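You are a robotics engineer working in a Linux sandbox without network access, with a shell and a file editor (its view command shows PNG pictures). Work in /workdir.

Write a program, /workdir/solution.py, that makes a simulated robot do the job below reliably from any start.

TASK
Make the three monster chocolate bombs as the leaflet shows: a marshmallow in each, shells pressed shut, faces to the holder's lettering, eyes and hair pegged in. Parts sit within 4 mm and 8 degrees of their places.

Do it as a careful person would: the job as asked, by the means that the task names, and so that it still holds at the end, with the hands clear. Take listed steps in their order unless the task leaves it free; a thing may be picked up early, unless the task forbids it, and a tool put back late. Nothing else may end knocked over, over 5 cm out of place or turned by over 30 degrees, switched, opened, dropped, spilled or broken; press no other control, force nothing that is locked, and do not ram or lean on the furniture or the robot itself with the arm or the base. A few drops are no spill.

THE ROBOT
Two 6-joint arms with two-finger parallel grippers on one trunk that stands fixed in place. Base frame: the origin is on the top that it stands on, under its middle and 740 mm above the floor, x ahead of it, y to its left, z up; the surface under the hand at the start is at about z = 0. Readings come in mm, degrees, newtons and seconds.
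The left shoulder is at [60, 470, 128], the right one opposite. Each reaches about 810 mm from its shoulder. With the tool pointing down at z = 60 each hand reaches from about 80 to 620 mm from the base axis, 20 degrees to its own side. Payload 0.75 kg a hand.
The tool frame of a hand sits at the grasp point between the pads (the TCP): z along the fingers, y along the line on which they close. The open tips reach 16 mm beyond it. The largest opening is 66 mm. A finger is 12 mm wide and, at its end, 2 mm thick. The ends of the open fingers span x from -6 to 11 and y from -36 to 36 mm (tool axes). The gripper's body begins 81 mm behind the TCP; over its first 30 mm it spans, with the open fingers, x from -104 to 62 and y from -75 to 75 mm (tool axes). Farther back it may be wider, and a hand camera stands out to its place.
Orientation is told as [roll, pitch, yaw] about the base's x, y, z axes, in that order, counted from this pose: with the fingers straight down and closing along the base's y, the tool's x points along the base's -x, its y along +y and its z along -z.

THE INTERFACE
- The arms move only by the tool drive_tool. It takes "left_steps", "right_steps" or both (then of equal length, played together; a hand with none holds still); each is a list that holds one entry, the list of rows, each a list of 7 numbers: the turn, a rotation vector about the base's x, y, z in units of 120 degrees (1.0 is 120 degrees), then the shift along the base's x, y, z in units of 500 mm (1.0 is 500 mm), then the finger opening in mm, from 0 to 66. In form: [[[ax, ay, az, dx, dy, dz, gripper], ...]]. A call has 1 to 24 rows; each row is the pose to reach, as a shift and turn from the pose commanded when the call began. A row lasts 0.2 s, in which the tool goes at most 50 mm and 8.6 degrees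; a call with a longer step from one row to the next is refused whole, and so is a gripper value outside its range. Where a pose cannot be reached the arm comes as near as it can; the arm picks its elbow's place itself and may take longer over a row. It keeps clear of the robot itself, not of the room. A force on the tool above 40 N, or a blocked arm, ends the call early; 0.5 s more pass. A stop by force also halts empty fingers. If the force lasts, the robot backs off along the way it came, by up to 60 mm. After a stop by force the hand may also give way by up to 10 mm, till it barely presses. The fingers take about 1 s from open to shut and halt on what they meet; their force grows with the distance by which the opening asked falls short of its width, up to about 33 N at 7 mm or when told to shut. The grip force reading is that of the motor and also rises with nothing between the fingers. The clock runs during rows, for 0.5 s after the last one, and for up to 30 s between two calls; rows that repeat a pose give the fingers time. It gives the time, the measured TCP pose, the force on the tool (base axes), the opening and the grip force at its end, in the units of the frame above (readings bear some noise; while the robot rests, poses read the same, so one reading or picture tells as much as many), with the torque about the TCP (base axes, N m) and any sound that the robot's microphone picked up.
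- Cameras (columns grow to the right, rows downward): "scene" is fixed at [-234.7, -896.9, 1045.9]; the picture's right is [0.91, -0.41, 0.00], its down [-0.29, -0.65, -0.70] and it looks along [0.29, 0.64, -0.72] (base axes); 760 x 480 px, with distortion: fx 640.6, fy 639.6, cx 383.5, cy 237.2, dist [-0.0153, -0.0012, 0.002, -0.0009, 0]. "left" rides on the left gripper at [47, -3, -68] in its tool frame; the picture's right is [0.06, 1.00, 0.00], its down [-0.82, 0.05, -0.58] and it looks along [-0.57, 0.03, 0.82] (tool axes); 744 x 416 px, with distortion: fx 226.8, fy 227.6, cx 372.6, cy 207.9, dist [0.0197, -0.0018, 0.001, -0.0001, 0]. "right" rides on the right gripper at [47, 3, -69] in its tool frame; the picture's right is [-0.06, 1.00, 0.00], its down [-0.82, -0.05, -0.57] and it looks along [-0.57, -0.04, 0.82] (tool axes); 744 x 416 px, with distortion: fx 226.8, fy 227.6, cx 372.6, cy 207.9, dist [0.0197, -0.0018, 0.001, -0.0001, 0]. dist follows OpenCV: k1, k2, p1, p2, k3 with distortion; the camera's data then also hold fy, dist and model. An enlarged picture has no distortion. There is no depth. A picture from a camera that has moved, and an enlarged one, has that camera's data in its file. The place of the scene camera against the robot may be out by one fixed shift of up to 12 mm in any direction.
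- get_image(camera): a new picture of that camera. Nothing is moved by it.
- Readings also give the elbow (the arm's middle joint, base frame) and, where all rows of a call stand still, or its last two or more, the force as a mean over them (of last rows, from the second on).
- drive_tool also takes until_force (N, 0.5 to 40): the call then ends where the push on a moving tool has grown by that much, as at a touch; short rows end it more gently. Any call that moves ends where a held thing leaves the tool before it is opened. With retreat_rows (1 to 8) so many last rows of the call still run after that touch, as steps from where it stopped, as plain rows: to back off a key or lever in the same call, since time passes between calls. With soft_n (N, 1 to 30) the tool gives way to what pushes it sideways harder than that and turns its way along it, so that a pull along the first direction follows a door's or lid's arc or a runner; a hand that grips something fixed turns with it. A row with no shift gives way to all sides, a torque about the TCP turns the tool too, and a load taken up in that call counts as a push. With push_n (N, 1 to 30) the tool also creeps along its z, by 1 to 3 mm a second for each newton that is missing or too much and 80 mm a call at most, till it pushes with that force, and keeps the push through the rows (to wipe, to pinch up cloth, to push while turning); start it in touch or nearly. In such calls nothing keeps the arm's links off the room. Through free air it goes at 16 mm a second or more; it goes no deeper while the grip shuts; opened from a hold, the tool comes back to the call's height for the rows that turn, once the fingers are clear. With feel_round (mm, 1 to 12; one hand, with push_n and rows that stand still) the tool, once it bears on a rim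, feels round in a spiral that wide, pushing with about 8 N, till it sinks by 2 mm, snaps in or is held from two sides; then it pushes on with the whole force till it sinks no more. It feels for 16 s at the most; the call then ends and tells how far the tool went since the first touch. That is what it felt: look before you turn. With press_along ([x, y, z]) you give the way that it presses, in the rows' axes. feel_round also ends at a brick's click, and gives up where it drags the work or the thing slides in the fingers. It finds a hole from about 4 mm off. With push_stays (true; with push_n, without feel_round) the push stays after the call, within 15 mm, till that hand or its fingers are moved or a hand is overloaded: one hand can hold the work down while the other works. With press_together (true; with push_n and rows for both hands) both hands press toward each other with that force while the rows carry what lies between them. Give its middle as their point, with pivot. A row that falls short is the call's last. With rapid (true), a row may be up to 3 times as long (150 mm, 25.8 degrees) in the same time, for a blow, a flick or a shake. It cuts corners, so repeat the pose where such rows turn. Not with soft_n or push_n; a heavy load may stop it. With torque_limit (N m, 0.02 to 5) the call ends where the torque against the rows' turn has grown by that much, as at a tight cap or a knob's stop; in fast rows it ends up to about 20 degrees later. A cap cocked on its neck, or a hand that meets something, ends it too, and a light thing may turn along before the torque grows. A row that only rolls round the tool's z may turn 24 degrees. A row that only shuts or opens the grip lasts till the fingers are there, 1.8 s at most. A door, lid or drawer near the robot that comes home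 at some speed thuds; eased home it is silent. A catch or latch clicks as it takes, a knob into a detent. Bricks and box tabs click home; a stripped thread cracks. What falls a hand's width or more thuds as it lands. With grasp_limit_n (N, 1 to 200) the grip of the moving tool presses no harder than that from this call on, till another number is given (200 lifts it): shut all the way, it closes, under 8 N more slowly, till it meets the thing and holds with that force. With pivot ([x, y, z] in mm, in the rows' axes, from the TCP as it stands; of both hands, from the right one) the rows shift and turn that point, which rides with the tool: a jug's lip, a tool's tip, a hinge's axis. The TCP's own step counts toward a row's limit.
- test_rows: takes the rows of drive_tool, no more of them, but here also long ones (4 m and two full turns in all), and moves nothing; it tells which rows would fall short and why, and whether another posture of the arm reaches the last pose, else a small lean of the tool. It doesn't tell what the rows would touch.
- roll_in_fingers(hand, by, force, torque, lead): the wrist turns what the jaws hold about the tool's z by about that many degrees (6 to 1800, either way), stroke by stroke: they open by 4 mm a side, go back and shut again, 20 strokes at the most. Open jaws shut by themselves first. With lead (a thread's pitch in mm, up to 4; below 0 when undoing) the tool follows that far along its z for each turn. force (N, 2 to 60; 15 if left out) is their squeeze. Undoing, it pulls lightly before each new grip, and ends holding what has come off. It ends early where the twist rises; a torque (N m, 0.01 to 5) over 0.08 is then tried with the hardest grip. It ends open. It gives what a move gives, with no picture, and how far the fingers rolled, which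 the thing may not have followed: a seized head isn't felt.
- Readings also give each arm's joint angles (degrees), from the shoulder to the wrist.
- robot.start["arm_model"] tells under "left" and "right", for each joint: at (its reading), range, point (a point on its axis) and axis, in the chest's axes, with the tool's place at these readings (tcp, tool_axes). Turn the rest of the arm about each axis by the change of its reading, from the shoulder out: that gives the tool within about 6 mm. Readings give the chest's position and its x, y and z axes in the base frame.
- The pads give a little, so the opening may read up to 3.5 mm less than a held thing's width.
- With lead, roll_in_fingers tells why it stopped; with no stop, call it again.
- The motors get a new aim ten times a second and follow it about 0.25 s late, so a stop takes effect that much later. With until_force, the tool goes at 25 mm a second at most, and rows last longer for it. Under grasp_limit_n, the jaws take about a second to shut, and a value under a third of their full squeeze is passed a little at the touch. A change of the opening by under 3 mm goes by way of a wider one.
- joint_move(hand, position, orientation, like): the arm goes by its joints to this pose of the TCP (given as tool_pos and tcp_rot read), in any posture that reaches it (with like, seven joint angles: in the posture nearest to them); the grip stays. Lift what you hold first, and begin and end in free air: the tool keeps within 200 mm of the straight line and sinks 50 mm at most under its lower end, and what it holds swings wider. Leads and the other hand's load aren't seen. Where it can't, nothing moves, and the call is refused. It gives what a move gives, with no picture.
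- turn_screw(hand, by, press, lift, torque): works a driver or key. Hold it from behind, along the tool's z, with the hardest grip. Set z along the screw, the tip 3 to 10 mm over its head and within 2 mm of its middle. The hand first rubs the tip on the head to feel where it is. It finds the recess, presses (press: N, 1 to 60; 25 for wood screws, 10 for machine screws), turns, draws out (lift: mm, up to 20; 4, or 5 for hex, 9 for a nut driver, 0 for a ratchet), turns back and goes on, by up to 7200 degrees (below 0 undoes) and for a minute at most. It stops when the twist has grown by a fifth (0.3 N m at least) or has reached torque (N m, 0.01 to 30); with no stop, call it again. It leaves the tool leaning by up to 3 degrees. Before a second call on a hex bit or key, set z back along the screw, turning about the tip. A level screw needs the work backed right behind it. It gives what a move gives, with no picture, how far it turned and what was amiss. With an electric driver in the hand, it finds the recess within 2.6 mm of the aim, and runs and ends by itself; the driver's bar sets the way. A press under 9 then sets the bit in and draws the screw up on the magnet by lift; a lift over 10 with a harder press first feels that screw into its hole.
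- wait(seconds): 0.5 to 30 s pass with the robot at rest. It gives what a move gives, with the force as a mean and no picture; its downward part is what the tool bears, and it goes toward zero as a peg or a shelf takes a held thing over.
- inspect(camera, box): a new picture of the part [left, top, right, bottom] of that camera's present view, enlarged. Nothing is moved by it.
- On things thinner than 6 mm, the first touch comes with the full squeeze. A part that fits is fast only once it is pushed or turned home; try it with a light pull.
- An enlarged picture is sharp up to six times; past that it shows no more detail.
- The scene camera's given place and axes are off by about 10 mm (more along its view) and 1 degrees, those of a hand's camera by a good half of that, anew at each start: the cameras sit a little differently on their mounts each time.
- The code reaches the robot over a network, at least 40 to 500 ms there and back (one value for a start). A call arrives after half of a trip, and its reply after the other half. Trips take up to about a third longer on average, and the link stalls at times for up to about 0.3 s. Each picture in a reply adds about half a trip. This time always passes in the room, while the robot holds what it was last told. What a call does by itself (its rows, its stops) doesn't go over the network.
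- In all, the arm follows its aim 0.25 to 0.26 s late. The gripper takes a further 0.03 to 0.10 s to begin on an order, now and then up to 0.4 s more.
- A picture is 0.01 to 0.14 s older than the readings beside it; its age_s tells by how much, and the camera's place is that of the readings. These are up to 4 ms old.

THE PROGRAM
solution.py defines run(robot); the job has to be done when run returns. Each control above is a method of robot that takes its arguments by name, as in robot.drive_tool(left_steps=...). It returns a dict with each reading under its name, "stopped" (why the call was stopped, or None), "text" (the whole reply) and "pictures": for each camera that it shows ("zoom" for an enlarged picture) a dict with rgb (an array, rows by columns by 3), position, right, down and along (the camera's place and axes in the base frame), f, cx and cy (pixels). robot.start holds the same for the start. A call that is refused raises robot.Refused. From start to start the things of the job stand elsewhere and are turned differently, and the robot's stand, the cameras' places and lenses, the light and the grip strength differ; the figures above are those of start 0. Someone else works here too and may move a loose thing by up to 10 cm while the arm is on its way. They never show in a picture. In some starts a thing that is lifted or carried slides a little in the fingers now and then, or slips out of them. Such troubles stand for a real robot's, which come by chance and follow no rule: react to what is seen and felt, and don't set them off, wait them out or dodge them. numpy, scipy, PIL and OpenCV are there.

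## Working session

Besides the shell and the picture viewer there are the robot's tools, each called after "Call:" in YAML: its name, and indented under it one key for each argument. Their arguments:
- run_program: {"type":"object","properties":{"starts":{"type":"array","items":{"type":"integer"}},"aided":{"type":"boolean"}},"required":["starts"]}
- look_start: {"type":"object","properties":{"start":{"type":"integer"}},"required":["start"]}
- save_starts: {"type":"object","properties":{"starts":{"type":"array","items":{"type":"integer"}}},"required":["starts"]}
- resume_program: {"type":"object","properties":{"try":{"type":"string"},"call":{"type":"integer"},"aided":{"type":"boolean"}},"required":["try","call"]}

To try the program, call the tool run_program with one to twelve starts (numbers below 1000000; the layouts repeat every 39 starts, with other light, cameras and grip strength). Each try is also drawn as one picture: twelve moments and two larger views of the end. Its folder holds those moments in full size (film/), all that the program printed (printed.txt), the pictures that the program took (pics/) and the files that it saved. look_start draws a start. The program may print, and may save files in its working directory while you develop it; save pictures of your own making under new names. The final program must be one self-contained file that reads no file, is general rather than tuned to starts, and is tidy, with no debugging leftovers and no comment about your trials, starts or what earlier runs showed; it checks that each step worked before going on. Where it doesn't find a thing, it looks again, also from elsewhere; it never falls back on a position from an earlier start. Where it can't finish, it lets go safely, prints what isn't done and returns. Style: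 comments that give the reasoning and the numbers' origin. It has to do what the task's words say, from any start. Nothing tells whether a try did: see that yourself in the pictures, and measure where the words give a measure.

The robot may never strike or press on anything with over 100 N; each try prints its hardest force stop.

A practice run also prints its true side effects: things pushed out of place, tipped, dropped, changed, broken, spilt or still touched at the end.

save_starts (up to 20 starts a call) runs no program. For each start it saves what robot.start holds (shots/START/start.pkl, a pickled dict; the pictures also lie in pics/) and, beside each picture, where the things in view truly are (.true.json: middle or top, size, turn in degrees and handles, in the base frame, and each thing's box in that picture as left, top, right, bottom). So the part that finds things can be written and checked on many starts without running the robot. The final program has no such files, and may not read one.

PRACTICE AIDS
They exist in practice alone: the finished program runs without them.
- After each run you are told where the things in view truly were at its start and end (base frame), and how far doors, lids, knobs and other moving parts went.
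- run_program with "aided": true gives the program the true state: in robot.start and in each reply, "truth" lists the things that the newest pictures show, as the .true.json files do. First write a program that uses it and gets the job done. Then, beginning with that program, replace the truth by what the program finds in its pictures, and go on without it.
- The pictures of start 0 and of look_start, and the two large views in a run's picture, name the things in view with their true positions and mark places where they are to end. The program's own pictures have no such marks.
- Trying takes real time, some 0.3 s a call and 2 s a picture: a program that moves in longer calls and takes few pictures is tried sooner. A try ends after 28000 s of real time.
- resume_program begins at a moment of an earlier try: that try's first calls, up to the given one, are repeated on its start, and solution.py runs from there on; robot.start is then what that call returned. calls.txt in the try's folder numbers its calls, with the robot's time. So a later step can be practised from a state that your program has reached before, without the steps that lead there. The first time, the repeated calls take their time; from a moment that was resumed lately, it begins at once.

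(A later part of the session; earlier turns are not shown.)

```bash
cd /workdir; cat src/c_view.py src/d_shapes.py
```

```text
# ---------------------------------------------------------------- pictures and edges

# Channels are weighted sums of log R, G, B, so brightness and colour cast only add a constant.
LIGHT = (0.33, 0.34, 0.33)
DARK = (-0.33, -0.34, -0.33)
WHITE = (1.4, 0, -0.4)
BLUE = (-1, 0, 1)
WARM = (1, 0, -1)
TINTS = {'green': (-1, 2, -1), 'orange': WARM, 'purple': (1, -2, 1)}
# A white part is lighter than the ground where lit and darker where shaded, so any change counts.
ANY = ((0.58, 0, 0), (0, 0.58, 0), (0, 0, 0.58))


def step_between(inner, outer, channel):
    return norm(inner - outer) if channel is ANY else inner - outer


def finger_section(back, gap):
    """Corners of the +y finger's cross-section, so far behind its 9.8 x 1.4 end, in the tool frame."""
    return TIP + np.array([[x, gap / 2 + y, -back] for x in (4.9 + 0.204 * back, -4.9 - 0.363 * back)
                           for y in (0.103 * back, 1.43 + 0.444 * back)])


def sample(image, pixels, method=cv2.INTER_LINEAR):
    """Values of an image at an array of pixel positions; 0 outside it."""
    flat = np.clip(pixels, -9, 9999).astype(np.float32).reshape(-1, 2)
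    padded = np.r_[flat, np.zeros((-len(flat) % 256 + 256, 2), np.float32)].reshape(-1, 256, 2)
    values = cv2.remap(image, padded, None, method)
    return values.reshape((-1,) + image.shape[2:])[:len(flat)].reshape(pixels.shape[:-1] + image.shape[2:])


class View:
    """A hand camera's picture, free of distortion, and the place that it was taken from."""

    def __init__(self, picture, arm):
        self.rgb, self.f = picture['rgb'], picture['f']
        self.centre = np.array([picture['cx'], picture['cy']])
        self.filled = np.pad(np.ones(np.subtract(self.rgb.shape[:2], 4), np.uint8), 2)
        if 'dist' in picture:
            lens, ideal = (np.array([[self.f, 0, picture['cx']], [0, fy, picture['cy']], [0, 0, 1]])
                           for fy in (picture['fy'], self.f))
            self.rgb, self.filled = (cv2.undistort(image, lens, np.array(picture['dist']), None, ideal)
                                     for image in (self.rgb, self.filled))
        # Free fingers stand where they were told to, which is surer than their reading.
        self.arm, self.gap = arm, arm.opening if abs(arm.gap - arm.opening) < 1.2 else arm.gap
        self.read = arm.told.solve(camera_pose(picture) @ inverse(arm.told_mount))
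        self.channels = {}
        self.locate()

    def locate(self):
        """Apply the arm's present calibration, and mask what its fingers hide."""
        self.tool = self.arm.forward(self.read + self.arm.zero_error)
        self.pose = self.tool @ self.arm.mount
        self.clear = self.filled.copy()
        # Behind its taper a finger swells toward the camera.
        root = grid([-30, 21], self.gap / 2 + np.array([3, 24]), [-36])
        knuckle = grid([-30, 31], self.gap / 2 + np.array([3, 60]), [-48, -62])
        for side in (1, -1):
            for piece in (np.r_[finger_section(0, self.gap), finger_section(48, self.gap)],
                          np.r_[finger_section(40, self.gap), root], np.r_[root, knuckle]):
                self.hide(apply(self.tool, piece * [1, side, 1]), 0.5)

    def hide(self, points, margin):
        """Mask the outline of a convex thing, widened by so many mm."""
        outline = cv2.convexHull(np.clip(self.project(points), -9999, 9999).astype(np.int32))
        cv2.fillConvexPoly(self.clear, outline, 0)
        cv2.polylines(self.clear, [outline], True, 0, int(2 * margin * self.f / 90) + 2)

    def channel(self, weights):
        if weights not in self.channels:
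            smooth = cv2.GaussianBlur(self.rgb.astype(np.float32), (0, 0), 0.6 + self.f / 1500)
            self.channels[weights] = np.log(smooth + 8) @ np.float32(weights)
        return self.channels[weights]

    def local(self, points):
        return (points - place(self.pose)) @ self.pose[:3, :3]

    def project(self, points):
        local = self.local(np.asarray(points, float))
        return local[..., :2] / np.maximum(local[..., 2:], 2) * self.f + self.centre

    def sees(self, points):
        return sample(self.clear, self.project(points), cv2.INTER_NEAREST) > 0

    def values(self, weights, points):
        return sample(self.channel(weights), self.project(points))


class Edges:
    """Model points, each paired with the edge that a picture shows nearest to it.

    An edge and the camera span a plane, on which the model point ought to lie. planes holds
    their normals in the camera's frame, so a misfit comes out in mm at the thing itself.
    """

    def __init__(self, view, T, points, outward, weights, channel, reach, mask=None):
        world = apply(T, points)
        pixels, depth = view.project(world), np.maximum(view.local(world)[:, 2], 2)
        spacing = np.maximum(reach * view.f / depth / 8, 0.5 + view.f / 2000)
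        stations = np.arange(-10, 11)
        lines = pixels[:, None] + (spacing[:, None] * stations)[..., None] * outward[:, None]
        beside = (outward[:, ::-1] * [1, -1])[:, None] * (1 + view.f / 1000)
        profile = sum(sample(view.channel(channel), lines + k * beside) for k in (-1, 0, 1)) / 3
        shown = sample(view.clear if mask is None else mask, lines, cv2.INTER_NEAREST) > 0
        drop = step_between(profile[:, :-2], profile[:, 2:], channel) * shown[:, :-2] * shown[:, 2:]
        peak = (drop[:, 1:-1] >= drop[:, :-2]) & (drop[:, 1:-1] >= drop[:, 2:])
        nearness = np.exp(-0.5 * (stations[2:-2] * (spacing * depth / view.f)[:, None] / (0.7 * reach)) ** 2)
        best = np.argmax(np.sqrt(np.maximum(drop[:, 1:-1], 0)) * peak * nearness, 1)
        before, at, after = (drop[np.arange(len(best)), best + k] for k in range(3))
        offset = best - 8 + np.clip((before - after) / np.minimum(2 * (before - 2 * at + after), -1e-9), -0.5, 0.5)
        found = (pixels + (offset * spacing)[:, None] * outward - view.centre) / view.f
        planes = np.c_[outward, -(outward * found).sum(1)]
        keep = shown[:, 8:13].all(1) & (depth > 15)
        self.view, self.points, self.planes = view, points[keep], unit(planes[keep])
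        self.worth = weights[keep]
        # A step of 2 % in the channel is grain; from 8 % on it is a sure edge.
        self.weights = self.worth * np.clip((at[keep] - 0.02) / 0.06, 0, 1)

    def misfit(self, T, camera=None):
        camera = self.view.pose if camera is None else camera
        return (((apply(T, self.points) - place(camera)) @ camera[:3, :3]) * self.planes).sum(1)


def along_line(view, T, line, spacing):
    """Evenly spaced points of a model's polyline, with its left-hand normals in the picture."""
    pixels = view.project(apply(T, line))
    length = np.r_[0, np.cumsum(norm(np.diff(line, axis=0)) + 1e-9)]
    stations = np.arange(spacing / 2, length[-1], spacing)
    piece = np.searchsorted(length, stations) - 1
    points = np.array([np.interp(stations, length, column) for column in line.T]).T
    return points, unit(np.diff(pixels, axis=0))[piece][:, ::-1] * [1, -1]


class Shape:
    """A thing as convex pieces, which give its outline, and marks drawn on it.

    A mark is (polyline, channel, weight, facing): seen from where facing points, the line runs
    clockwise round the area that is the stronger in that channel. With no facing it lies on a
    ball about the origin. A weight, and the trust in the outline, may be a function of the
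    points and the camera's place.
    """

    def __init__(self, pieces, channel, spacing, marks=(), trust=1.0):
        self.pieces, self.channel, self.spacing, self.marks = pieces, channel, spacing, marks
        self.trust = trust
        self.points = np.concatenate(pieces)

    def outline(self, view, T):
        hulls = [piece[cv2.convexHull(np.float32(view.project(apply(T, piece))), returnPoints=False)[:, 0]]
                 for piece in self.pieces]
        corners = [view.project(apply(T, hull)) for hull in hulls]
        found = []
        for i, hull in enumerate(hulls):
            points, outward = along_line(view, T, np.r_[hull, hull[:1]], self.spacing)
            pixels, free = view.project(apply(T, points)), np.ones(len(points), bool)
            for other in corners[:i] + corners[i + 1:]:
                sides = unit(np.roll(other, -1, 0) - other)[:, ::-1] * [1, -1]
                free &= ((pixels[:, None] - other) * sides).sum(2).max(1) > 2
            found.append((points[free], outward[free]))
        return [np.concatenate(part) for part in zip(*found)]

    def lines(self, view, T):
        """The edges that this view should show: points, outward normals, weights and channel."""
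        eye = apply(inverse(T), [place(view.pose)])[0]
        found = [(*self.outline(view, T), self.trust, self.channel)]
        for line, channel, weight, facing in self.marks:
            spacing = min(self.spacing, norm(np.diff(line, axis=0)).sum() / 20)
            points, outward = along_line(view, T, line, spacing)
            seen = angle(points if facing is None else facing, eye - points) < 72
            if seen.any():
                found.append((points[seen], outward[seen], weight, channel))
        return [(points, outward, weight(points, eye) if callable(weight) else np.full(len(points), weight), channel)
                for points, outward, weight, channel in found]

    def edges(self, view, T, reach):
        return [Edges(view, T, *line, reach) for line in self.lines(view, T)]


def fit(shape, T, views, reaches, spread, prior=None, slack=0.0):
    """Pull pose T onto the edges in the views. Returns the pose and the share of edges that agree.

    spread is how far the pose may plausibly lie from the prior (three shifts and three turns in
    base axes, or a 6 x 6 covariance). Each view before the last may be off by slack mm.
    """
    prior = T if prior is None else prior
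    count = 6 + 3 * (len(views) - 1)
    stiffness = np.eye(count) / max(slack, 0.01) ** 2
    stiffness[:6, :6] = np.diag(1 / np.square(spread)) if np.ndim(spread) == 1 else np.linalg.inv(spread)
    offsets, agreement = np.zeros((len(views), 3)), 0.0
    for reach in reaches:
        found = [(i, edges) for i, view in enumerate(views) for edges in shape.edges(view, shift(offsets[i]) @ T, reach)]
        weights, worth = (np.concatenate([getattr(edges, name) for _, edges in found]) for name in ('weights', 'worth'))
        if weights.sum() < 6:
            return T, 0.0
        for _ in range(4):
            misfit = np.concatenate([edges.misfit(shift(offsets[i]) @ T) for i, edges in found])
            rows = []
            for i, edges in found:
                normals = edges.planes @ edges.view.pose[:3, :3].T
                rows.append(np.c_[leverage(edges.points @ T[:3, :3].T, normals), np.kron(np.eye(len(views))[i, :-1], normals)])
            J = np.concatenate(rows)
            # An edge point is good to about 0.25 mm; those far from the rest count little.
            pull = weights / (1 + (misfit / (0.3 * reach)) ** 2) / (0.25**2 + (0.2 * reach) ** 2)
            state = np.r_[twist_between(prior, T), offsets[:-1].ravel()]
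            step = -np.linalg.solve(J.T @ (J * pull[:, None]) + stiffness, J.T @ (pull * misfit) + stiffness @ state)
            T = nudged(T, step[:6])
            offsets[:-1] += step[6:].reshape(-1, 3)
        agreement = (weights / (1 + (misfit / (0.35 * reach)) ** 4)).sum() / worth.sum()
    return T, agreement



def contrast(shape, T, view, shifts, width):
    """For each shift of pose T: how strongly the picture steps across the model's edges.

    Returns the sum over the edge points in view and their count; width is the tolerance in mm.
    """
    total, count = np.zeros((2, len(shifts)))
    for points, outward, weights, channel in shape.lines(view, T):
        world = apply(T, points)
        across = outward * (width * view.f / np.maximum(view.local(world)[:, 2:], 15))
        pixels = view.project(world + shifts[:, None])
        shown = weights * np.minimum(*(sample(view.clear, pixels + k * across, cv2.INTER_NEAREST) for k in (-1, 1)))
        step = step_between(*(sample(view.channel(channel), pixels + k * across) for k in (-1, 1)), channel)
        total, count = total + (np.tanh(step / 0.25) * shown).sum(1), count + shown.sum(1)
    return np.array([total, count])

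# ---------------------------------------------------------------- the things, as measured from pictures

MAT_TOP = 12.0
SHELL = 27.5
CASE_PITCH = 85.0
# The leaflet's order, from the left as one reads the holder's lettering.
COLOURS = ('green', 'orange', 'purple')


def box(length, width, low, high):
    return grid([-length / 2, length / 2], [-width / 2, width / 2], [low, high])


def lathe(*profile, count=48, centre=(0, 0)):
    """Points of a round piece from its (radius, height) profile."""
    return np.concatenate([ring(radius, height, count, centre) for radius, height in profile])


def circle(radius, height, centre=(0, 0)):
    """A closed line round a disc that faces up."""
    points = ring(radius, height, 48, centre)[::-1]
    return np.r_[points, points[:1]]


def rectangle(length, width, height):
    return np.array([[x * length / 2, y * width / 2, height] for x, y in ((1, 1), (1, -1), (-1, -1), (-1, 1), (1, 1))])


def slab(length, width, height, channel, spacing, marks=()):
    """A flat box, matched by its top. An edge with a side wall in view is the less sure one."""
    half = np.array([length, width]) / 2

    def trust(points, eye):
        on_edge = abs(points[:, :2]) > half - 0.01
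        wall_shows = (on_edge & (np.sign(points[:, :2]) * eye[:2] > half)).any(1)
        return np.where(wall_shows, 0.15, 1.0)
    shape = Shape([box(length, width, 0, 0)], channel, spacing, marks, trust=trust)
    shape.size = np.array([length, width, height])
    return shape


# Holder: origin on top of its plate, x along the cases, the lettering on the -y side.
CASES = np.array([k * CASE_PITCH * X for k in (-1, 0, 1)])
HOLDER = slab(259.5, 99.3, 12, WARM, 7)
LETTERING = box(156, 19, 0, 0) - 41.5 * Y
BOARD_HOLES = grid([-48.2, 0, 48.2], [-42, 0, 42], [0])
BOARD = slab(137, 125.5, 13, WARM, 7, [(circle(2.5, 0, hole), DARK, 1.0, Z) for hole in BOARD_HOLES])
MAT = slab(327.3, 777.5, MAT_TOP, BLUE, 20)
# The leaflet is an A3 sheet that leans back; its origin is the middle of its lower edge.
LEAFLET_LEAN = turn(Y, -61) @ shift([148.5, 0, 0])
LEAFLET = slab(297, 420, 6, LIGHT, 12)

# Parts: z runs along the axis as in the finished bomb. The origin is the foot, for a face its equator.
PEG_LENGTH = 8.0
PEG = lathe((1.2, 0), (2.5, 2), (2.5, 8), count=16)
EYE = Shape([lathe((7.1, 8), (7.45, 8.5), (7.45, 15), (5.5, 17)), PEG], ANY, 1.0,
            [(circle(3.5, 17.1), DARK, 1.0, Z)])


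def side_on(eye):
    """0 for a tuft seen from above, where its glossy cup mirrors the ground; 1 from 45 degrees on."""
    return np.clip((angle(eye, Z) - 25) / 20, 0, 1)


def tuft_outline(points, eye):
    """The hair is ragged, and the cup's lower edge shows only from the side."""
    return np.select([points[:, 2] > 15.5, points[:, 2] < 14], [0.4, 0.1 + 0.9 * side_on(eye)], 1.0)


def tuft_rim(points, eye):
    """From above, the cup's dark rim shows on the side where no hair hides it."""
    return (points[:, :2] @ eye[:2] > 0) * (1 - side_on(eye))


TUFT = Shape([lathe((7.35, 8), (7.35, 15.3)), lathe((5.9, 15.3), (6.4, 22.6)), PEG], DARK, 1.0,
             [(circle(7.1, 15.3), DARK, tuft_rim, Z)], tuft_outline)
MARSHMALLOW = Shape([lathe((9.2, 0), (10.5, 1.4), (10.9, 7), (10.9, 13), (10.5, 18.6), (9.2, 20))], ANY, 1.3)

BOWL_HEIGHT = 23.0
LIP = 5.0
# Where the pegs go, from a face's origin with x toward its mouth: two eyes and the hair.
SOCKETS = np.array([[4.3, 9.5, 28.4], [4.3, -9.5, 28.4], [-13.2, 0, 28.4]])


def on_dome(x, y):
    """The middle of a line of icing on a face, given as seen from above."""
    return np.c_[x, y, np.sqrt((SHELL + 0.8) ** 2 - x**2 - y**2)]


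def stroke(line, half_width, weight):
    """The two edges of a dark line on a face, as marks."""
    side = half_width * unit(np.cross(np.gradient(line, axis=0), line))
    return [(edge, DARK, weight, None) for edge in (line - side, (line + side)[::-1])]


MOUTH = on_dome(18.76 - 1.5 * np.cos(np.linspace(0, 5 * np.pi, 41)), np.linspace(11, -11, 41))
SCAR = on_dome(np.linspace(-13.9, -1.9, 9), np.linspace(-15.5, -18.5, 9))
STITCHES = [on_dome(np.linspace(x, x - 1.25, 4), np.linspace(y, y - 4.5, 4)) for x, y in ((-9.6, -14.45), (-4.55, -15.6))]


def dome(sign, height):
    return lathe(*[(np.sqrt(SHELL**2 - h**2), sign * h) for h in height * np.sin(np.radians(np.arange(0, 91, 7.5)))], count=72)


def bowl_shape(colour):
    return Shape([dome(-1, BOWL_HEIGHT) + BOWL_HEIGHT * Z], TINTS[colour], 2.5,
                 [(circle(24.5, BOWL_HEIGHT), DARK, 0.5, Z)])


def face_shape(colour):
    bosses = [lathe((5.6, 20), (5.6, z), count=24, centre=(x, y)) for x, y, z in SOCKETS]
    icing = stroke(MOUTH, 0.9, 1.0) + stroke(SCAR, 0.7, 0.6) + [mark for line in STITCHES for mark in stroke(line, 0.65, 0.15)]
    return Shape([dome(1, SHELL), *bosses], TINTS[colour], 2.5, icing)


DOMES = {colour: Shape([dome(1, SHELL)], TINTS[colour], 2.5) for colour in COLOURS}


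def solid(radius, low, high, centre=(0, 0), hollow=0.0, rounding=0.0):
    """An upright cylinder, tube or ball for the clearance checks."""
    inner = hollow or -radius
    return np.array([*centre, (low + high) / 2, (radius + inner) / 2, (radius - inner) / 2, (high - low) / 2, rounding])


class Kind:
    """What the program knows of one sort of part.

    family is what it looks like from afar; rests are the tilts at which it can lie. grip gives
    the height at which the fingers cross its axis when they come from above it, at 45, 90 and
    135 degrees, and from its foot; force is the squeeze. usual is the share of its edges that
    agree in a sound match.
    """

    def __init__(self, name, family, shape, width, solids, rests, grip, force):
        self.name, self.family, self.shape, self.width, self.solids = name, family, shape, width, solids
        self.rests, self.grip, self.force = rests, grip, force
        self.faced = name.endswith('face shell')
        self.pegged = shape in (EYE, TUFT)
        self.usual = 0.7 if shape is TUFT else 0.78 if self.faced else 0.85
        self.foot, self.top = min(s[2] - s[5] for s in solids), shape.points[:, 2].max()
        self.middle = (self.foot + self.top) / 2 * Z
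        self.bounds = lathe((width / 2 + 2, self.foot - 1), (width / 2 + 2, self.top + 1), count=12)


EYES = Kind('eye', 'white', EYE, 15, [solid(7.5, 8, 18), solid(2.5, 0, 8)],
            (0, 52, 90, 123, 180), (11.7, 13.5, 11.5, 10, 12), 30)
TUFTS = Kind('hair tuft', 'dark', TUFT, 15, [solid(7.5, 8, 23), solid(2.5, 0, 8)],
             (0, 52, 90, 180), (11.7, 13.5, 12.5, 12, 13), 30)
MARSHMALLOWS = Kind('marshmallow', 'white', MARSHMALLOW, 22, [solid(11, 0, 20)], (0, 90), (14, 14, 10, 6, 6), 10)
BOWLS = {colour: Kind(colour + ' bottom shell', colour, bowl_shape(colour), 55,
                      [solid(SHELL, 12, BOWL_HEIGHT, hollow=24), solid(24, 0, 12, hollow=18), solid(18, 0, 6)],
                      (0, 20, 35), (21, 24, 20, 20, 20), 12) for colour in COLOURS}
FACES = {colour: Kind(colour + ' face shell', colour, face_shape(colour), 55,
                      [solid(0, 0, 0, rounding=SHELL), solid(24, -LIP, 0)] + [solid(5.7, 20, z, (x, y)) for x, y, z in SOCKETS],
                      (0,), (0.8, 3, 4, 4, 4), 12) for colour in COLOURS}
KINDS = [*BOWLS.values(), MARSHMALLOWS, *FACES.values(), EYES, TUFTS]
```

```bash
cd /workdir; cat src/f_world.py src/g_find.py
```

```text
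# ---------------------------------------------------------------- the room

class Part:
    """A part and where it is. hold is its pose in the tool frame while a hand carries it."""

    def __init__(self, kind, pose):
        self.kind, self.pose, self.hold = kind, pose, None
        self.shut = False

    @property
    def centre(self):
        return apply(self.pose, [self.kind.middle])[0]


def outside(excess):
    """Signed distance from a box, given by how far a point lies beyond each pair of its walls."""
    return norm(np.maximum(excess, 0)) + np.minimum(excess.max(-1), 0)


def distance_to(solids, local):
    return np.min([outside(np.c_[abs(norm(local[:, :2] - (x, y)) - radius) - wide, abs(local[:, 2] - z) - high]) - rounding
                   for x, y, z, radius, wide, high, rounding in solids], 0)


# The robot's shoulders and middle pole, as wide as its own guard takes them (mapped with test_rows).
ROBOT = [solid(r, 0, h, (60, y)) for y in (-470, 470) for r, h in ((120, 92), (72, 200))] + [solid(58, 0, 66), solid(36, 0, 400)]
PAPER_CASES = [solid(29.5, 0, 16, centre[:2], hollow=25) for centre in CASES]
# The part of the table that the arms can reach.
TABLE = np.array([[20, -540], [590, 540]])


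class World:
    """Where the flat things (slabs) and the parts are known to be.

    spots are places yet to be examined; mishaps are tool poses at which something went wrong.
    """

    def __init__(self):
        self.slabs, self.parts, self.spots, self.mishaps = {}, [], [], []

    def floor(self, points):
        """Height of whatever flat top lies under these points."""
        height = np.zeros(np.shape(points)[:-1])
        for shape in (MAT, BOARD, HOLDER):
            T = self.slabs[shape]
            height[(abs(apply(inverse(T), points)[..., :2]) < shape.size[:2] / 2).all(-1)] = T[2, 3]
        return height

    def clearance(self, points, skip=()):
        """Distance of each point from the nearest obstacle, up to 40 mm."""
        flat = points.reshape(-1, 3)
        gaps = np.minimum(flat[:, 2], 40)
        for shape, T in self.slabs.items():
            near = flat[:, 2] < apply(T, shape.points)[:, 2].max() + 40
            local = apply(inverse(T), flat[near]) + shape.size[2] / 2 * Z
            gaps[near] = np.minimum(gaps[near], outside(abs(local) - shape.size / 2))
        things = [([s], np.eye(4), s[:3], norm(s[4:6])) for s in ROBOT]
        things += [(PAPER_CASES, self.slabs[HOLDER], place(self.slabs[HOLDER]), 100)] * (HOLDER in self.slabs)
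        things += [(part.kind.solids, part.pose, part.centre, part.kind.width / 2) for part in self.parts if part not in skip]
        for solids, T, centre, radius in things:
            near = np.flatnonzero(abs(flat[:, 1] - centre[1]) < radius + 40)
            near = near[norm(flat[near] - centre) < radius + 40]
            gaps[near] = np.minimum(gaps[near], distance_to(solids, apply(inverse(T), flat[near])))
        return gaps.reshape(points.shape[:-1])


# ---------------------------------------------------------------- finding the parts

# A spot's point lies this high above whatever the part rests on.
SPOT_HEIGHT = 9.0
Spot = namedtuple('Spot', 'family point strength')


def oddities(view, world):
    """Where a picture differs from the bare surfaces: one map for each family, and where it tells."""
    surface = np.zeros(view.clear.shape, np.uint8)

    def paint(points, label):
        # Cut at the plane just before the camera, so that corners behind it do no harm.
        points = np.linspace(points[:, None], points[None], 12).reshape(-1, 3)
        points = points[view.local(points)[:, 2] > 25]
        if len(points) > 2:
            cv2.fillConvexPoly(surface, cv2.convexHull(np.int32(np.round(view.project(points)))), label)

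    paint(grid(*TABLE.T + [-12, 12], [0]), 1)
    for label, shape in enumerate((MAT, BOARD, HOLDER), 2):
        paint(apply(world.slabs[shape], box(*shape.size[:2], -shape.size[2], 0)), label)
    paint(apply(world.slabs[LEAFLET], box(*LEAFLET.size[:2] + 8, -6, 0)), 0)
    for T, solids in ((np.eye(4), ROBOT), (world.slabs[HOLDER], PAPER_CASES)):
        for x, y, z, radius, wide, high, _ in solids:
            paint(apply(T, lathe((radius + wide + 3, z - high), (radius + wide + 3, z + high), count=12, centre=(x, y))), 0)
    paint(apply(world.slabs[HOLDER], LETTERING), 0)
    for part in world.parts:
        paint(apply(part.pose, part.kind.bounds), 0)
    surface *= cv2.erode(view.clear, np.ones((3, 3)))
    change = np.stack([view.channel(tuple(weights)) for weights in np.eye(3)], -1)
    for label in range(5):
        if (surface == label).any():
            change[surface == label] -= np.median(change[surface == label], 0) if label else change[surface == 0]
    # Lamps and soft shadows vary slowly; a wide median takes them out and leaves small things.
    slow = (cv2.medianBlur(np.uint8(np.clip(change * 100 + 128, 0, 255)), 61) - 128.0) / 100
    # Against the blue mat even grey looks warm, by about 0.45.
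    tints = {colour: np.clip((change @ TINTS[colour] - 0.45 * (colour == 'orange') * (surface == 2)) / 0.3 - 0.9, 0, 1)
             for colour in COLOURS}
    plain = 1 - np.max(list(tints.values()), 0)
    change = change - np.clip(slow, -0.35, 0.35)
    maps = dict(tints, white=np.clip(change @ WHITE / 0.14 - 0.6, 0, 1) * plain, dark=np.clip(change @ DARK / 0.3 - 1, 0, 1) * plain)
    return {family: np.float32(image) for family, image in maps.items()}, np.uint8(surface > 0)


def find_spots(views, world):
    """Places that look like a part from most views that cover them. Known parts are left out."""
    step = 2
    xs, ys = (np.arange(low, high, step) for low, high in TABLE.T)
    points = grid(xs, ys, [0])
    points[:, 2] = world.floor(points) + SPOT_HEIGHT
    points = points.reshape(len(xs), len(ys), 3)
    sums, weight = {}, np.zeros(points.shape[:2])
    for view in views:
        maps, tells = oddities(view, world)
        pixels = view.project(points)
        # Steep, near views count most; beyond 60 degrees things hide one another.
        steep = np.maximum((view.pose[2, 3] - points[..., 2]) / norm(points - place(view.pose)) - 0.45, 0)
        share = steep * sample(tells, pixels, cv2.INTER_NEAREST)
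        weight += share
        for family, image in maps.items():
            sums[family] = sums.get(family, 0) + share * sample(image, pixels)
    spots, free = [], np.ones(weight.shape, bool)
    for family in ('green', 'purple', 'orange', 'dark', 'white'):
        radius, least = (SHELL, 0.3) if family in COLOURS else (7, 0.35 if family == 'white' else 0.6)
        disc = np.float32(cv2.getStructuringElement(cv2.MORPH_ELLIPSE, (int(2 * radius / step) | 1,) * 2))
        strength = cv2.filter2D(sums[family] / (weight + 0.03) * free, -1, disc / disc.sum())
        while strength.max() > least:
            point = points.reshape(-1, 3)[strength.argmax()]
            # A marshmallow is wider than the disc: take the middle of the strong patch.
            point = points[(norm(points - point) < 13) & (strength > 0.85 * strength.max())].mean(0)
            spots.append(Spot(family, point, strength.max()))
            strength[norm(points - point) < radius + 21] = 0
            free &= norm(points - point) > radius + 5
    return spots


def lying(kind, point, tilt, direction):
    """The pose of a part that rests on a top at this point, its axis tilted toward direction."""
    T = turn(Z, direction) @ turn(Y, tilt) @ shift(-kind.middle)
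    lowest = apply(T, np.r_[kind.shape.points, [kind.foot * Z]])[:, 2].min()
    return shift(point - lowest * Z) @ T


def turn_face(T, views, most_tilt):
    """Turn a face about its dome's centre till its bores, mouth and scar fall on dark places."""
    tilts = grid(*[np.arange(-most_tilt, most_tilt + 1, 3)] * 2, [0])
    turns = (turn(tilts[norm(tilts) <= most_tilt])[:, None] @ turn(Z, np.arange(0, 360, 4))).reshape(-1, 4, 4)
    marks = np.r_[np.repeat(SOCKETS - 0.6 * Z, 2, 0), MOUTH[::4], SCAR[1::2]]
    points, scores = apply(shift(place(T)) @ turns, marks), 0
    for view in views:
        scale = view.f / norm(place(T) - place(view.pose))
        fine, coarse = (cv2.GaussianBlur(view.channel(DARK), (0, 0), blur * scale) for blur in (0.7, 3))
        darkness = np.tanh((fine - coarse) / 0.2) * view.clear
        facing = angle(points - place(T), place(view.pose) - points) < 80
        scores = scores + (sample(darkness, view.project(points)) * facing).mean(1)
    return shift(place(T)) @ turns[np.argmax(scores)]


def identify(family, point, views, world, radius):
    """Try every kind of a family in every way that it can rest near a point.

    Returns (score, kind, pose) for the best fit of each kind and tilt, the best first.
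    """
    shell = family in COLOURS
    steps = [np.arange(-radius, radius + 0.1, 2.5 if shell else 1.5)] * 2
    floors = list(np.unique(world.floor(point + np.r_[[[0, 0, 0]], ring(25 if shell else 10, 0, 8)])))
    # It may also sit in a bottom shell, lean in a face's socket, or stand in a hole of the board.
    perched = int(point[2] - SPOT_HEIGHT > floors[-1] + 4)
    floors += [point[2] - SPOT_HEIGHT] * perched
    floors += [floors[-1] - PEG_LENGTH] * int(not shell and floors[-1] == world.slabs[BOARD][2, 3])
    found = []
    for kind in (kind for kind in KINDS if kind.family == family):
        for tilt in kind.rests + (20, 36) * perched * kind.pegged:
            turns = [0] if tilt in (0, 180) else np.arange(0, 360, 30 if shell else 20)
            tries = [search(kind.shape, lying(kind, np.r_[point[:2], floor], tilt, 0), views, steps, turns, 2.2 if shell else 1.3,
                            kind.middle) for floor in floors]
            found.append((*max(tries, key=lambda result: result[1]), kind, tilt))
    best, results = max(result[1] for result in found), []
    for T, score, kind, tilt in found:
        if score < best - 0.3:
            continue
        # Only shells and lying parts are free to lean; the height is that of the top they rest on.
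        lean = 12 if shell else 0.5 if tilt in (0, 180) else 8
        spread = np.array([4, 4, 4 if shell else 0.7 + 2 * perched, lean, lean, 15])
        if kind.faced:
            T, _ = fit(DOMES[family], T, views, (5, 3, 2, 1), spread, slack=0.4)
            T = turn_face(T, views, 45)
        T, agreement = fit(kind.shape, T, views, (4, 2, 1.5, 1, 0.7) if shell else (2, 1.5, 1, 0.7), spread, slack=0.4)
        results.append((agreement, kind, T))
    return sorted(results, key=lambda result: -result[0])


def spread_in(T, shifts, turns):
    """A covariance, in base axes, from spreads along and about the axes of frame T."""
    axes = np.kron(np.eye(2), T[:3, :3])
    return axes @ np.diag(np.square([*shifts, *turns])) @ axes.T


def refit(kind, T, view, shifts, turns, axes=None):
    """Match a part near pose T in one close view. Returns its pose and how well it agrees.

    shifts and turns say how far off it may be, along and about the given axes or its own.
    """
    reach = np.arange(-4, 4.1) * min(max(shifts[:2]) / 2, 1)
    start, _ = search(kind.shape, T, [view], [reach] * 2, np.arange(-2, 3) * turns[2] if kind.faced else [0], 1.0)
    spread = spread_in(T if axes is None else axes, shifts, turns)
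    return fit(kind.shape, start, [view], (2, 1.5, 1, 0.7), spread, prior=T)


def sound(kind, agreement):
    return agreement > kind.usual - 0.27


def follow(part, view):
    """Refit a part that should be resting where it was. False if it is gone or lies differently."""
    # A slim part that stands on end can only be upright.
    lean = 1 if abs(axis_of(part.pose)[2]) > 0.998 and part.kind.width < 30 else 5
    T, agreement = refit(part.kind, part.pose, view, [3, 3, 1.5], [lean, lean, 5 if part.kind.faced else 0.01])
    if sound(part.kind, agreement):
        part.pose = T
    return sound(part.kind, agreement)


def check_hold(part, view):
    """Refit how a part sits between the fingers, where it can only slide and turn along the pads."""
    def match(slide, pitch):
        moved = shift(TIP + slide * Z) @ turn(Y, pitch) @ shift(-TIP) @ part.hold
        return refit(part.kind, view.tool @ moved, view, [2, 0.4, 2], [1.5, 4, 2], view.tool)

    T, agreement = match(0, 0)
    if agreement < part.kind.usual - 0.12:
        # A poor match may mean that it has slid; that is believed only if it matches clearly better.
        slid, better = max((match(*change) for change in grid([0, 4], np.arange(-20, 21, 10))), key=lambda result: result[1])
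        T, agreement = (slid, better) if better > agreement + 0.1 else (T, agreement)
    if sound(part.kind, agreement):
        part.hold = inverse(view.tool) @ T
    return sound(part.kind, agreement)


def covered(seat, view):
    """Whether a peg's head hides its socket: there the picture lacks the colour of the dome."""
    face = seat.base.part
    tint = TINTS[face.kind.family]
    skin = apply(face.pose, lathe((21, 17.5), (25, 11.5), count=24))
    skin = skin[view.sees(skin) & (angle(skin - place(face.pose), place(view.pose) - skin) < 70)]
    if len(skin) < 5:
        return False
    head = view.values(tint, apply(seat.pose, lathe((3.5, PEG_LENGTH + 2), (4.5, PEG_LENGTH + 2), count=16)))
    return np.median(head) < 0.55 * np.median(view.values(tint, skin))


def upright_in(seat, view):
    """Whether a peg stands straight in its socket: from above, the rim of its head is centred there."""
    rim = Shape([ring(7.4, 15)], tuple(np.negative(TINTS[seat.base.kind.family])), 1.0)
    T, _ = search(rim, seat.pose, [view], [np.arange(-6, 6.1, 0.5)] * 2, [0], 1.0)
    return covered(seat, view) and norm(place(T) - place(seat.pose)) < 2
```

```bash
cd /workdir; cat src/h_plan.py src/i_scout.py
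```

```text
# ---------------------------------------------------------------- planning

# The hand as points in the tool frame, from the given sizes and from pictures of it.
HAND_BODY = np.concatenate([
    grid([-33, 33], np.linspace(-75, 75, 13), [-75]), grid([-33, 33], [-75, 75], [-103]),
    grid([41, 62], np.linspace(-24, 24, 5), [-76]), grid([62], [-24, 0, 24], [-88, -100]),
    grid([-55, -68, -80, -92], np.linspace(-24, 24, 5), [-97]), grid([-104], np.linspace(-24, 24, 5), [-108, -128, -148]),
    lathe((45, -150), (45, -200), (45, -240), count=8)])
# The fingertips reach this far past the axis of a part; the hand waits this far above its work.
OVERSHOOT, HOVER = 3.0, 32.0
# No loose part stands taller than this, wherever someone may have put it.
CRUISE = 62.0
LEANS = np.arange(-180, 180, 7.5)


def finger_points(gap):
    sections = np.array([finger_section(back, gap) for back in (0, 2.5, 5, 8, 12, 17, 23, 30, 39, 50, 62)])
    finger = np.concatenate([sections, (sections[:, :2] + sections[:, 2:]) / 2], 1).reshape(-1, 3)
    return np.r_[finger, finger * [1, -1, 1]]


def grasps(kind, spins):
    """Tool poses in a part's frame that close across its axis, by spin about it and lean to it."""
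    spin, lean = grid(spins, LEANS).T
    height = np.interp(abs(lean), [0, 45, 90, 135, 180], kind.grip)
    return shift(height[:, None] * Z) @ downward(spin, lean) @ shift(OVERSHOOT * Z - TIP)


def strain(arm, q):
    """A cost that grows as a posture nears the joints' limits."""
    leeway = arm.leeway(q)
    return np.where(leeway > 0, (np.maximum(20 - leeway, 0) / 12) ** 2, np.inf)


def working_costs(world, arm, tools, opening, part):
    """How awkward it is to come straight down to each tool pose; infinite where it cannot be done."""
    lean = angle(axis_of(tools), -Z)
    costs = np.where((lean < 56) & (abs(tools[:, 2, 1]) < 0.21), (lean / 40) ** 2, np.inf)
    able = np.isfinite(costs)
    costs[able] += np.maximum(*(strain(arm, arm.solve(shift(up * Z) @ tools[able])) for up in (0, HOVER)))
    for T in world.mishaps:
        costs += 2 * (norm(place(tools) - place(T)) < 12) * (angle(tools[:, :3, 0], T[:3, 0]) < 25)
    for points, rises, least, ample in ((HAND_BODY, [0], 4, 16), (finger_points(opening), [0, 7], 0.3, 3.5)):
        able = np.isfinite(costs)
        room = np.min([world.clearance(apply(tools[able], points) + up * Z, [part]).min(1) for up in rises], 0)
        costs[able] += np.where(room > least, 4 * (np.maximum(ample - room, 0) / (ample - least)) ** 2, np.inf)
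    return costs


class Seat:
    """A place for a part of one kind, fixed to a slab or to the part in another seat.

    The part first meets its base entry mm above the seat, and is pushed home with this force.
    """

    def __init__(self, world, kind, base, offset, entry=0.0, force=0.0):
        self.world, self.kind, self.base, self.offset = world, kind, base, offset
        self.entry, self.force, self.part = entry, force, None

    @property
    def pose(self):
        return (self.base.part.pose if isinstance(self.base, Seat) else self.world.slabs[self.base]) @ self.offset

    def holds(self, part):
        """Whether a part sits here as it should, with a margin on the task's 4 mm and 8 degrees."""
        off = place(part.pose) - place(self.pose)
        # A marshmallow is the same either way up; shells are centred by what they sit in.
        if part.kind is MARSHMALLOWS:
            return norm((part.centre - place(self.pose))[:2]) < 2.5 and abs(axis_of(part.pose)[2]) > 0.996
        return norm(off[:2]) < 4 and abs(off[2]) < 4.5 and angle(axis_of(part.pose), Z) < 6

    def take(self, part):
        """Count a part as seated. A round one takes the seat's axes, for what is built on it."""
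        if not part.kind.faced:
            part.pose = shift((part.centre - place(self.pose)) * [1, 1, 0]) @ self.pose
        self.part = part


def level_spins(pose, step=15):
    """Spins about a part's axis, beginning with one at which the fingers close on the level."""
    return np.arange(0, 360, step) + heading(pose[2, :3])


def opening_for(kind, letting_go=False):
    return min(kind.width + (5.5 if letting_go else 10), OPEN)


def resting_places(world, arms, part):
    """Seats where a part can be put down to be taken in another way or by the other hand."""
    kind, mat = part.kind, world.slabs[MAT]
    points = apply(mat, grid(np.arange(-125, 126, 25), np.arange(-350, 351, 25), [0]))
    room = world.clearance(points[:, None] + ring(kind.width / 2 + 14, 14, 12), [part]).min(1)
    points = points[(room > 12) & (world.floor(points) == MAT_TOP) & (world.clearance(points + 14 * Z, [part]) > 12)]
    reaches = np.array([norm((points - place(arm.base))[:, :2]) for arm in arms])
    # Wanted: a place well within each arm's reach, and places that both can reach; all with room around.
    chosen, roomy = [], world.clearance(points[:, None] + ring(75, 30, 12), [part]).mean(1)
    for wish in (abs(reaches[0] - 380), abs(reaches[1] - 380), abs(reaches[1] - 450), reaches.max(0), reaches.max(0)):
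        apart = np.min([norm(points - other) for other in chosen] + [np.full(len(points), 99)], 0)
        chosen.append(points[np.argmin(wish - 9 * roomy + 0.1 * norm(points - part.centre) + 999 * (apart < 60))])
    turns = np.arange(0, 360, 45) if kind.pegged or kind.faced else [0]
    seats = [Seat(world, kind, MAT, inverse(mat) @ lying(kind, point, 90 * kind.pegged, yaw)) for point in chosen for yaw in turns]
    if kind.pegged:
        holes = BOARD_HOLES[world.clearance(apply(world.slabs[BOARD], BOARD_HOLES + 14 * Z), [part]) > 12]
        seats += [Seat(world, kind, BOARD, shift(hole - PEG_LENGTH * Z), PEG_LENGTH, TOUCH) for hole in holes[::2]]
    return seats


Leg = namedtuple('Leg', 'cost part arm grasp seat')


def first_leg(world, arms, part, goal, detours):
    """The first pick and place on the cheapest way to the goal, by way of resting places if allowed.

    A grasp stays the same from pick to place. A round part may turn about its axis meanwhile,
    so only its lean must suit both ends; a face must also keep its spin.
    """
    kind = part.kind

    def table(pose, letting_go):
        tools = pose @ grasps(kind, level_spins(part.pose if kind.faced else pose))
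        costs = np.array([working_costs(world, arm, tools, opening_for(kind, letting_go), part) for arm in arms])
        # A flat line of sight confuses a seat's height with its place.
        sight = angle(apply(tools, [place(arms[0].mount)])[:, 0] - place(tools), Z)
        costs += letting_go * (np.maximum(sight - 38, 0) / 22) ** 2
        return costs.reshape(len(arms), -1, len(LEANS))

    def shared(costs):
        return costs if kind.faced else costs.min(1, keepdims=True)

    seats = [goal] + (resting_places(world, arms, part) if detours else [])
    ends = np.array([shared(table(seat.pose, seat is goal)) for seat in seats])
    flat = ends.reshape(len(seats), -1)
    # Every further pick and place costs as much as one rather awkward grasp.
    between = np.array([(flat + row).min(1) for row in flat]) + 4
    onward = np.r_[0, np.full(len(seats) - 1, np.inf)]
    for _ in range(3):
        onward = np.minimum(onward, (between + onward).min(1))
    totals = table(part.pose, False) + ends + onward[:, None, None, None]
    seat, arm, spin, lean = np.unravel_index(totals.argmin(), totals.shape)
    return Leg(totals.min(), part, arms[arm], grasps(kind, level_spins(part.pose))[spin * len(LEANS) + lean], seats[seat])


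def raised(arm, q, height):
    """The posture with the hand so much higher; beyond its reach the shoulder alone lifts it."""
    higher = arm.solve(shift(height * Z) @ arm.forward(q))
    return higher if arm.leeway(higher) > 0 else q - np.eye(6)[1] * height / 9


def home(arm):
    """Folded up on its own side, out of the other arm's way."""
    return arm.solve(shift(place(arm.base) + [230, 0, 92]) @ downward(0))


def way_to(world, arm, goal, gap, load, part):
    """Postures that take the hand, and the load (points in the tool frame), to goal as low as is safe."""
    points = np.r_[HAND_BODY, finger_points(gap), load]
    ends = np.array([arm.joints, goal])
    tools = arm.forward(ends)
    lows = apply(tools, points)[..., 2].min(1)
    far = norm(np.diff(place(tools), axis=0))[0] > 70 or norm(rotation_between(*tools)) > 30
    rooms = world.clearance(apply(tools, points), [part]).min(1)
    for via in ([], [home(arm)]):
        for height in [0] * (not far) + [CRUISE + up for up in (0, 20, 40, 70, 100)]:
            first, last = (raised(arm, q, max(height - low, 0)) for q, low in zip(ends, lows))
            way = [ends[0], first, *via, last, goal]
            path = arm.forward(np.concatenate([np.linspace(a, b, 6 + int(abs(a - b).max() / 1.5)) for a, b in zip(way, way[1:])]))
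            swept = apply(path, points)
            # Near its ends a way cannot have more room than they have; elsewhere it keeps 10 mm.
            away = norm((place(path)[:, None] - place(tools))[..., :2])
            needed = np.minimum((np.minimum(0.7 * rooms, rooms - 2) + 0.06 * away).min(1), 10)
            if (world.clearance(swept, [part]).min(1) > needed).all() and swept[..., 2].min() > min(*lows, CRUISE) - 8:
                return way[1:]
    raise Trouble(f'there is no free way for the {arm.hand} hand')


def vantage(world, arms, point, slant, earlier=(), distance=200):
    """An arm and posture whose camera sees a point between its open fingers, slant degrees off the vertical.

    Good ones are close by, have a free line of sight and differ from the earlier views.
    """
    yaw, pitch, extra = grid(np.arange(0, 360, 15), [0, -12, -24, 12], [0, -10, -22]).T
    bearing = slant + extra + pitch
    sight = axis_of(downward(yaw, -(slant + extra)))
    cameras = point - distance * sight
    costs = np.where((bearing > 5) & (bearing < 55), abs(pitch) / 40 - extra / 6, np.inf)
    line = point - sight[:, None] * np.arange(14, 120, 6)[:, None]
    costs += np.maximum(8 - world.clearance(line).min(1), 0) / 2
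    for other in [spot.point for spot in world.spots] + [thing.centre for thing in world.parts]:
        if 9 < norm(other - point) < 70:
            costs += np.maximum(20 - norm(np.cross(other - point, sight)), 0) / 4
    for view in earlier:
        costs += np.maximum(70 - abs(wrap(yaw - heading(point - place(view.pose)))), 0) / 10
    options = []
    for arm in arms:
        tools = shift(cameras) @ downward(yaw, pitch) @ shift(-place(arm.mount))
        q = arm.solve(tools)
        total = costs + strain(arm, q) + np.nan_to_num(abs(q - arm.joints) @ [3, 1, 1, 1, 1, 0.7]) / 150
        able = np.flatnonzero(np.isfinite(total))
        hand = apply(tools[able], np.r_[HAND_BODY, finger_points(OPEN)])
        safe = (world.clearance(hand).min(1) > 18) & (hand[..., 2].min(1) > CRUISE)
        options += [(total[k], arm, q[k]) for k in able[safe]]
    if not options:
        raise Trouble(f'there is no place from which to look at {point.round()}')
    return min(options, key=lambda option: option[0])[1:]


# ---------------------------------------------------------------- looking round

# Survey poses of each arm: bearing from straight ahead toward the middle, reach, height, pitch, spin.
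# Together they show all the table that the arms can reach, from well above everything on it.
SURVEY = [(70, 490, 200, 0, 0), (80, 350, 215, 5, 0), (75, 210, 215, 10, 0), (15, 210, 215, 10, 0),
          (40, 320, 215, 0, 0), (5, 370, 215, 0, 0), (38, 450, 200, -8, 0), (50, 380, 180, -30, -30)]
# Views of the holder from unlike postures tell the joints' errors apart: spin, pitch.
HOLDER_VIEWS = [(0, 0), (-85, -5), (85, 5), (0, -30), (40, 20), (-150, 20)]
WANTED = {kind: {EYES: 6, TUFTS: 3, MARSHMALLOWS: 3}.get(kind, 1) for kind in KINDS}


class Scout:
    """Moves the hands about and keeps the knowledge of the room up to date."""

    def __init__(self, robot):
        self.robot, self.world = robot, World()
        self.arms = [Arm(robot, 'left'), Arm(robot, 'right')]
        self.held, self.rounds = None, 0

    def other(self, arm):
        return self.arms[1 - self.arms.index(arm)]

    def parked(self, arm):
        return abs(arm.joints - home(arm)).max() < 8

    def park(self, arm):
        if self.parked(arm):
            return
        if LEAFLET in self.world.slabs:
            arm.drive(way_to(self.world, arm, home(arm), arm.gap, np.zeros((0, 3)), None))
        else:
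            arm.drive([home(arm)])

    def travel(self, arm, goal, opening=None, part=None):
        """Take a hand to a posture, the other one being out of the way. part is no obstacle."""
        self.park(self.other(arm))
        load = apply(self.held.hold, self.held.kind.bounds) if self.held else np.zeros((0, 3))
        for _ in range(4):
            arm.drive(way_to(self.world, arm, goal, max(arm.gap, opening or 0), load, part), opening, 0.7 if self.held else 1.0)
            if norm(arm.miss(arm.forward(goal))) < 20:
                return
        raise Trouble(f'the {arm.hand} arm does not follow its aim')

    def rise(self, arm, height=HOVER):
        """Go straight up, slowly at first, while the fingers are still beside something."""
        start = arm.joints
        arm.drive([raised(arm, start, height * share) for share in (0.3, 0.6, 1)], pace=0.3)

    def look(self, arm, points=None):
        """A new view from this hand; with points, enlarged to just hold them."""
        if points is None:
            return View(self.robot.get_image(camera=arm.hand)['pictures'][arm.hand], arm)
        lens = arm.lens
        size = np.array(lens['rgb'].shape[1::-1])
        local = apply(inverse(arm.pose @ arm.mount), points)
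        pixels = local[:, :2] / np.maximum(local[:, 2:], 10) * lens['f'] + [lens['cx'], lens['cy']]
        half = size / 2 * np.clip((np.ptp(pixels, axis=0) / size).max(), 1 / 6, 1)
        middle = np.clip((pixels.min(0) + pixels.max(0)) / 2, half, size - half)
        frame = [int(round(edge)) for edge in (*(middle - half), *(middle + half))]
        return View(self.robot.inspect(camera=arm.hand, box=frame)['pictures']['zoom'], arm)

    def look_from(self, point, slant, earlier, points=None, distance=200):
        """Take a free hand to where it sees a point well, and look."""
        arm, posture = vantage(self.world, self.arms, point, slant, earlier, distance)
        self.travel(arm, posture, OPEN)
        return self.look(arm, points)

    def look_at_fingers(self, arm):
        views = []
        for opening in (16, OPEN):
            arm.grip(opening)
            views.append(self.look(arm, apply(arm.pose, grid([-22, 30], [-62, 62], [12]))))
        return views

    def scan(self, arm):
        """Wide views of this arm's side of the table, from somewhat other places in each round."""
        self.park(self.other(arm))
        for bearing, reach, height, pitch, spin in np.array(SURVEY) - [9 * (self.rounds % 3), 0, 0, 0, 0]:
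            above = place(arm.base) * [1, 1, 0] + reach * turn(Z, arm.side * bearing)[:3, 0] + height * Z
            goal = arm.solve(shift(above) @ downward(arm.side * (bearing + spin), pitch))
            if LEAFLET in self.world.slabs:
                self.travel(arm, goal, OPEN)
            else:
                arm.drive([goal], OPEN)
            yield self.look(arm)

    def circle_holder(self, arm, centre):
        self.park(self.other(arm))
        outward, views = unit((centre - place(arm.base)) * [1, 1, 0]), []
        for spin, pitch in HOLDER_VIEWS:
            turned = downward(heading(outward) + arm.side * spin, pitch)
            camera = turned @ arm.mount
            # 210 mm off, with the holder in the upper part of the picture, clear of the fingers.
            above = centre - 210 * unit(axis_of(camera) - 0.35 * camera[:3, 1]) - place(camera)
            postures = arm.solve(shift(above - np.arange(30, 200, 20)[:, None] * outward) @ turned)
            for q in postures[arm.leeway(postures) > 0][:1]:
                arm.drive([raised(arm, arm.joints, 30), raised(arm, q, 30), q])
                views.append(self.look(arm))
        return views

    def calibrate(self):
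        """Find the cameras' mounts, the arms' errors and the slabs. Returns the wide views taken."""
        views, slabs = [], self.world.slabs
        for arm in self.arms:
            fingers, agreement = [], 0
            for view in self.scan(arm):
                views.append(view)
                # What lies behind the dark fingers may mislead, so they must match before two grounds.
                if agreement < 0.7:
                    fingers = fingers[-2:] + self.look_at_fingers(arm)
                    agreement = find_mount(arm, fingers) * (len(fingers) > 2)
        for view in views:
            view.locate()
        poses = flat_poses(shift([300, 0, MAT_TOP + HOLDER.size[2]]), [np.arange(-150, 151, 12), np.arange(-264, 265, 12)],
                           np.arange(0, 180, 7.5))
        guess = poses[np.argmax(sum(np.maximum(holder_score(view, poses), 0) ** 2 for view in views))]
        # The cases repeat, so that guess can be one case off; the plate's outline tells.
        holder = max(guess @ shift(CASES[[1, 0, 2]]), key=lambda T: sum(bool(match_holder(view, T)) for view in views))
        for arm in self.arms[::-1]:
            views += self.circle_holder(arm, place(holder))
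        matches = [(HOLDER, edges) for edges in (match_holder(view, holder) for view in views) if edges]
        if any(sum(edges.view.arm is arm for _, edges in matches) < 3 for arm in self.arms):
            raise Trouble('the holder is not to be found')
        slabs[HOLDER] = holder
        for reach in (20, 6, 2):
            adjust(self.arms, slabs, matches, reach)
        tighten(self.arms, slabs, views, (3, 2))
        few, fine = views[::2], [np.arange(-10, 11, 2.5)] * 2
        mat, _ = search(MAT, shift([300, 0, MAT_TOP]), few, [np.arange(-90, 91, 10)] * 2, np.arange(-12, 13, 2), 8)
        slabs[MAT], _ = search(MAT, mat, few, fine, np.arange(-2, 2.1, 0.5), 2.5)
        board, _ = search(BOARD, slabs[MAT] @ shift(BOARD.size[2] * Z), few,
                          [np.arange(-120, 121, 10), np.arange(-340, 341, 10)], np.arange(-90, 90, 10), 8)
        slabs[BOARD], _ = search(BOARD, board, few, fine, grid([0, 90], np.arange(-9, 10, 3)).sum(1), 2.5)
        tighten(self.arms, slabs, views, (6, 4, 2.5, 1.5))
        slabs[LEAFLET], _ = search(LEAFLET, slabs[MAT] @ shift([MAT.size[0] / 2, 0, -6]) @ LEAFLET_LEAN, few,
                                   [np.arange(0, 81, 4), np.arange(-100, 101, 4)], [-3, 0, 3], 4)
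        slabs[HOLDER] = lettering_forward(slabs[HOLDER], views)
        return views

    def examine(self, spot):
        """Look closely at a spot, and note the part that is there, if any."""
        shell, views = spot.family in COLOURS, []
        frame = spot.point + grid(*[np.array([-1, 1]) * (32 if shell else 17)] * 3)
        for _ in range(3):
            # Only a slanting view shows which way up a tuft is; a face shows best from above.
            views.append(self.look_from(spot.point, 25 if shell else 54, views, frame))
            for other in self.world.parts:
                if other.kind.width < 30 and 11 < norm(other.centre - spot.point) < 35:
                    views[-1].hide(apply(other.pose, other.kind.shape.points), 0.5)
            results = identify(spot.family, spot.point, views, self.world, 15 if shell else 10.5)
            score, kind, pose = results[0]
            rivals = [other for other, sort, T in results if sort is not kind or angle(axis_of(T), axis_of(pose)) > 20]
            good = score > kind.usual - 0.2
            if good and score > max(rivals + [0]) + 0.15 / len(views) and (score > kind.usual - 0.08 or len(views) > 1):
                break
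            if score < kind.usual - 0.35 and len(views) > 1:
                break
        part = Part(kind, pose)
        known = any(other.kind.family == kind.family and other.kind.faced == kind.faced
                    and norm(part.centre - other.centre) < 0.3 * (kind.width + other.kind.width) for other in self.world.parts)
        if good and not known:
            self.world.parts.append(part)

    def lacking(self, family):
        return sum(max(WANTED[kind] - sum(part.kind is kind for part in self.world.parts), 0)
                   for kind in KINDS if kind.family == family)

    def take_stock(self, views, near=None):
        """Examine the spots that these wide views show, till no part is lacking or no spot is left."""
        world, tried = self.world, []
        while len(tried) < (30 if near is None else 4):
            spots = [spot for spot in find_spots(views, world)
                     if all(spot.family != old.family or norm(spot.point - old.point) > 7 for old in tried)
                     and (near is None or norm((spot.point - near)[:2]) < 250)]
            world.spots = [spot for k, spot in enumerate(spots)
                           if sum(other.family == spot.family for other in spots[:k]) < self.lacking(spot.family)]
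            if not world.spots:
                return
            while world.spots:
                hands = np.array([place(arm.pose) for arm in self.arms if not self.parked(arm)] or [np.zeros(3)])
                world.spots.sort(key=lambda spot: -norm(hands - spot.point).min())
                tried.append(world.spots.pop())
                with suppress(Trouble):
                    self.examine(tried[-1])

    def views_round(self, point):
        """Wide views of a point's surroundings from three sides."""
        views = []
        for _ in range(3):
            views.append(self.look_from(point, 20, views, distance=270))
        return views

    def search_all(self):
        self.rounds += 1
        self.take_stock([view for arm in self.arms for view in self.scan(arm)])

    def find_slab(self, shape):
        """Look for a slab that someone may have moved. Returns how it has moved."""
        old = self.world.slabs[shape]
        views = self.views_round(place(old))
        T, _ = search(shape, old, views, [np.arange(-112, 113, 8)] * 2, np.arange(-40, 41, 5), 6)
        T, _ = search(shape, T, views, [np.arange(-8, 9, 2)] * 2, np.arange(-4, 5), 2.5)
        T, agreement = fit(shape, T, views, (4, 2.5, 1.5), np.array([9, 9, 0.01, 0.001, 0.001, 4]), slack=1)
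        if agreement < 0.4:
            return np.eye(4)
        self.world.slabs[shape] = shift([*T[:2, 3], old[2, 3]]) @ turn(Z, heading(T[:3, 0]))
        return self.world.slabs[shape] @ inverse(old)
```

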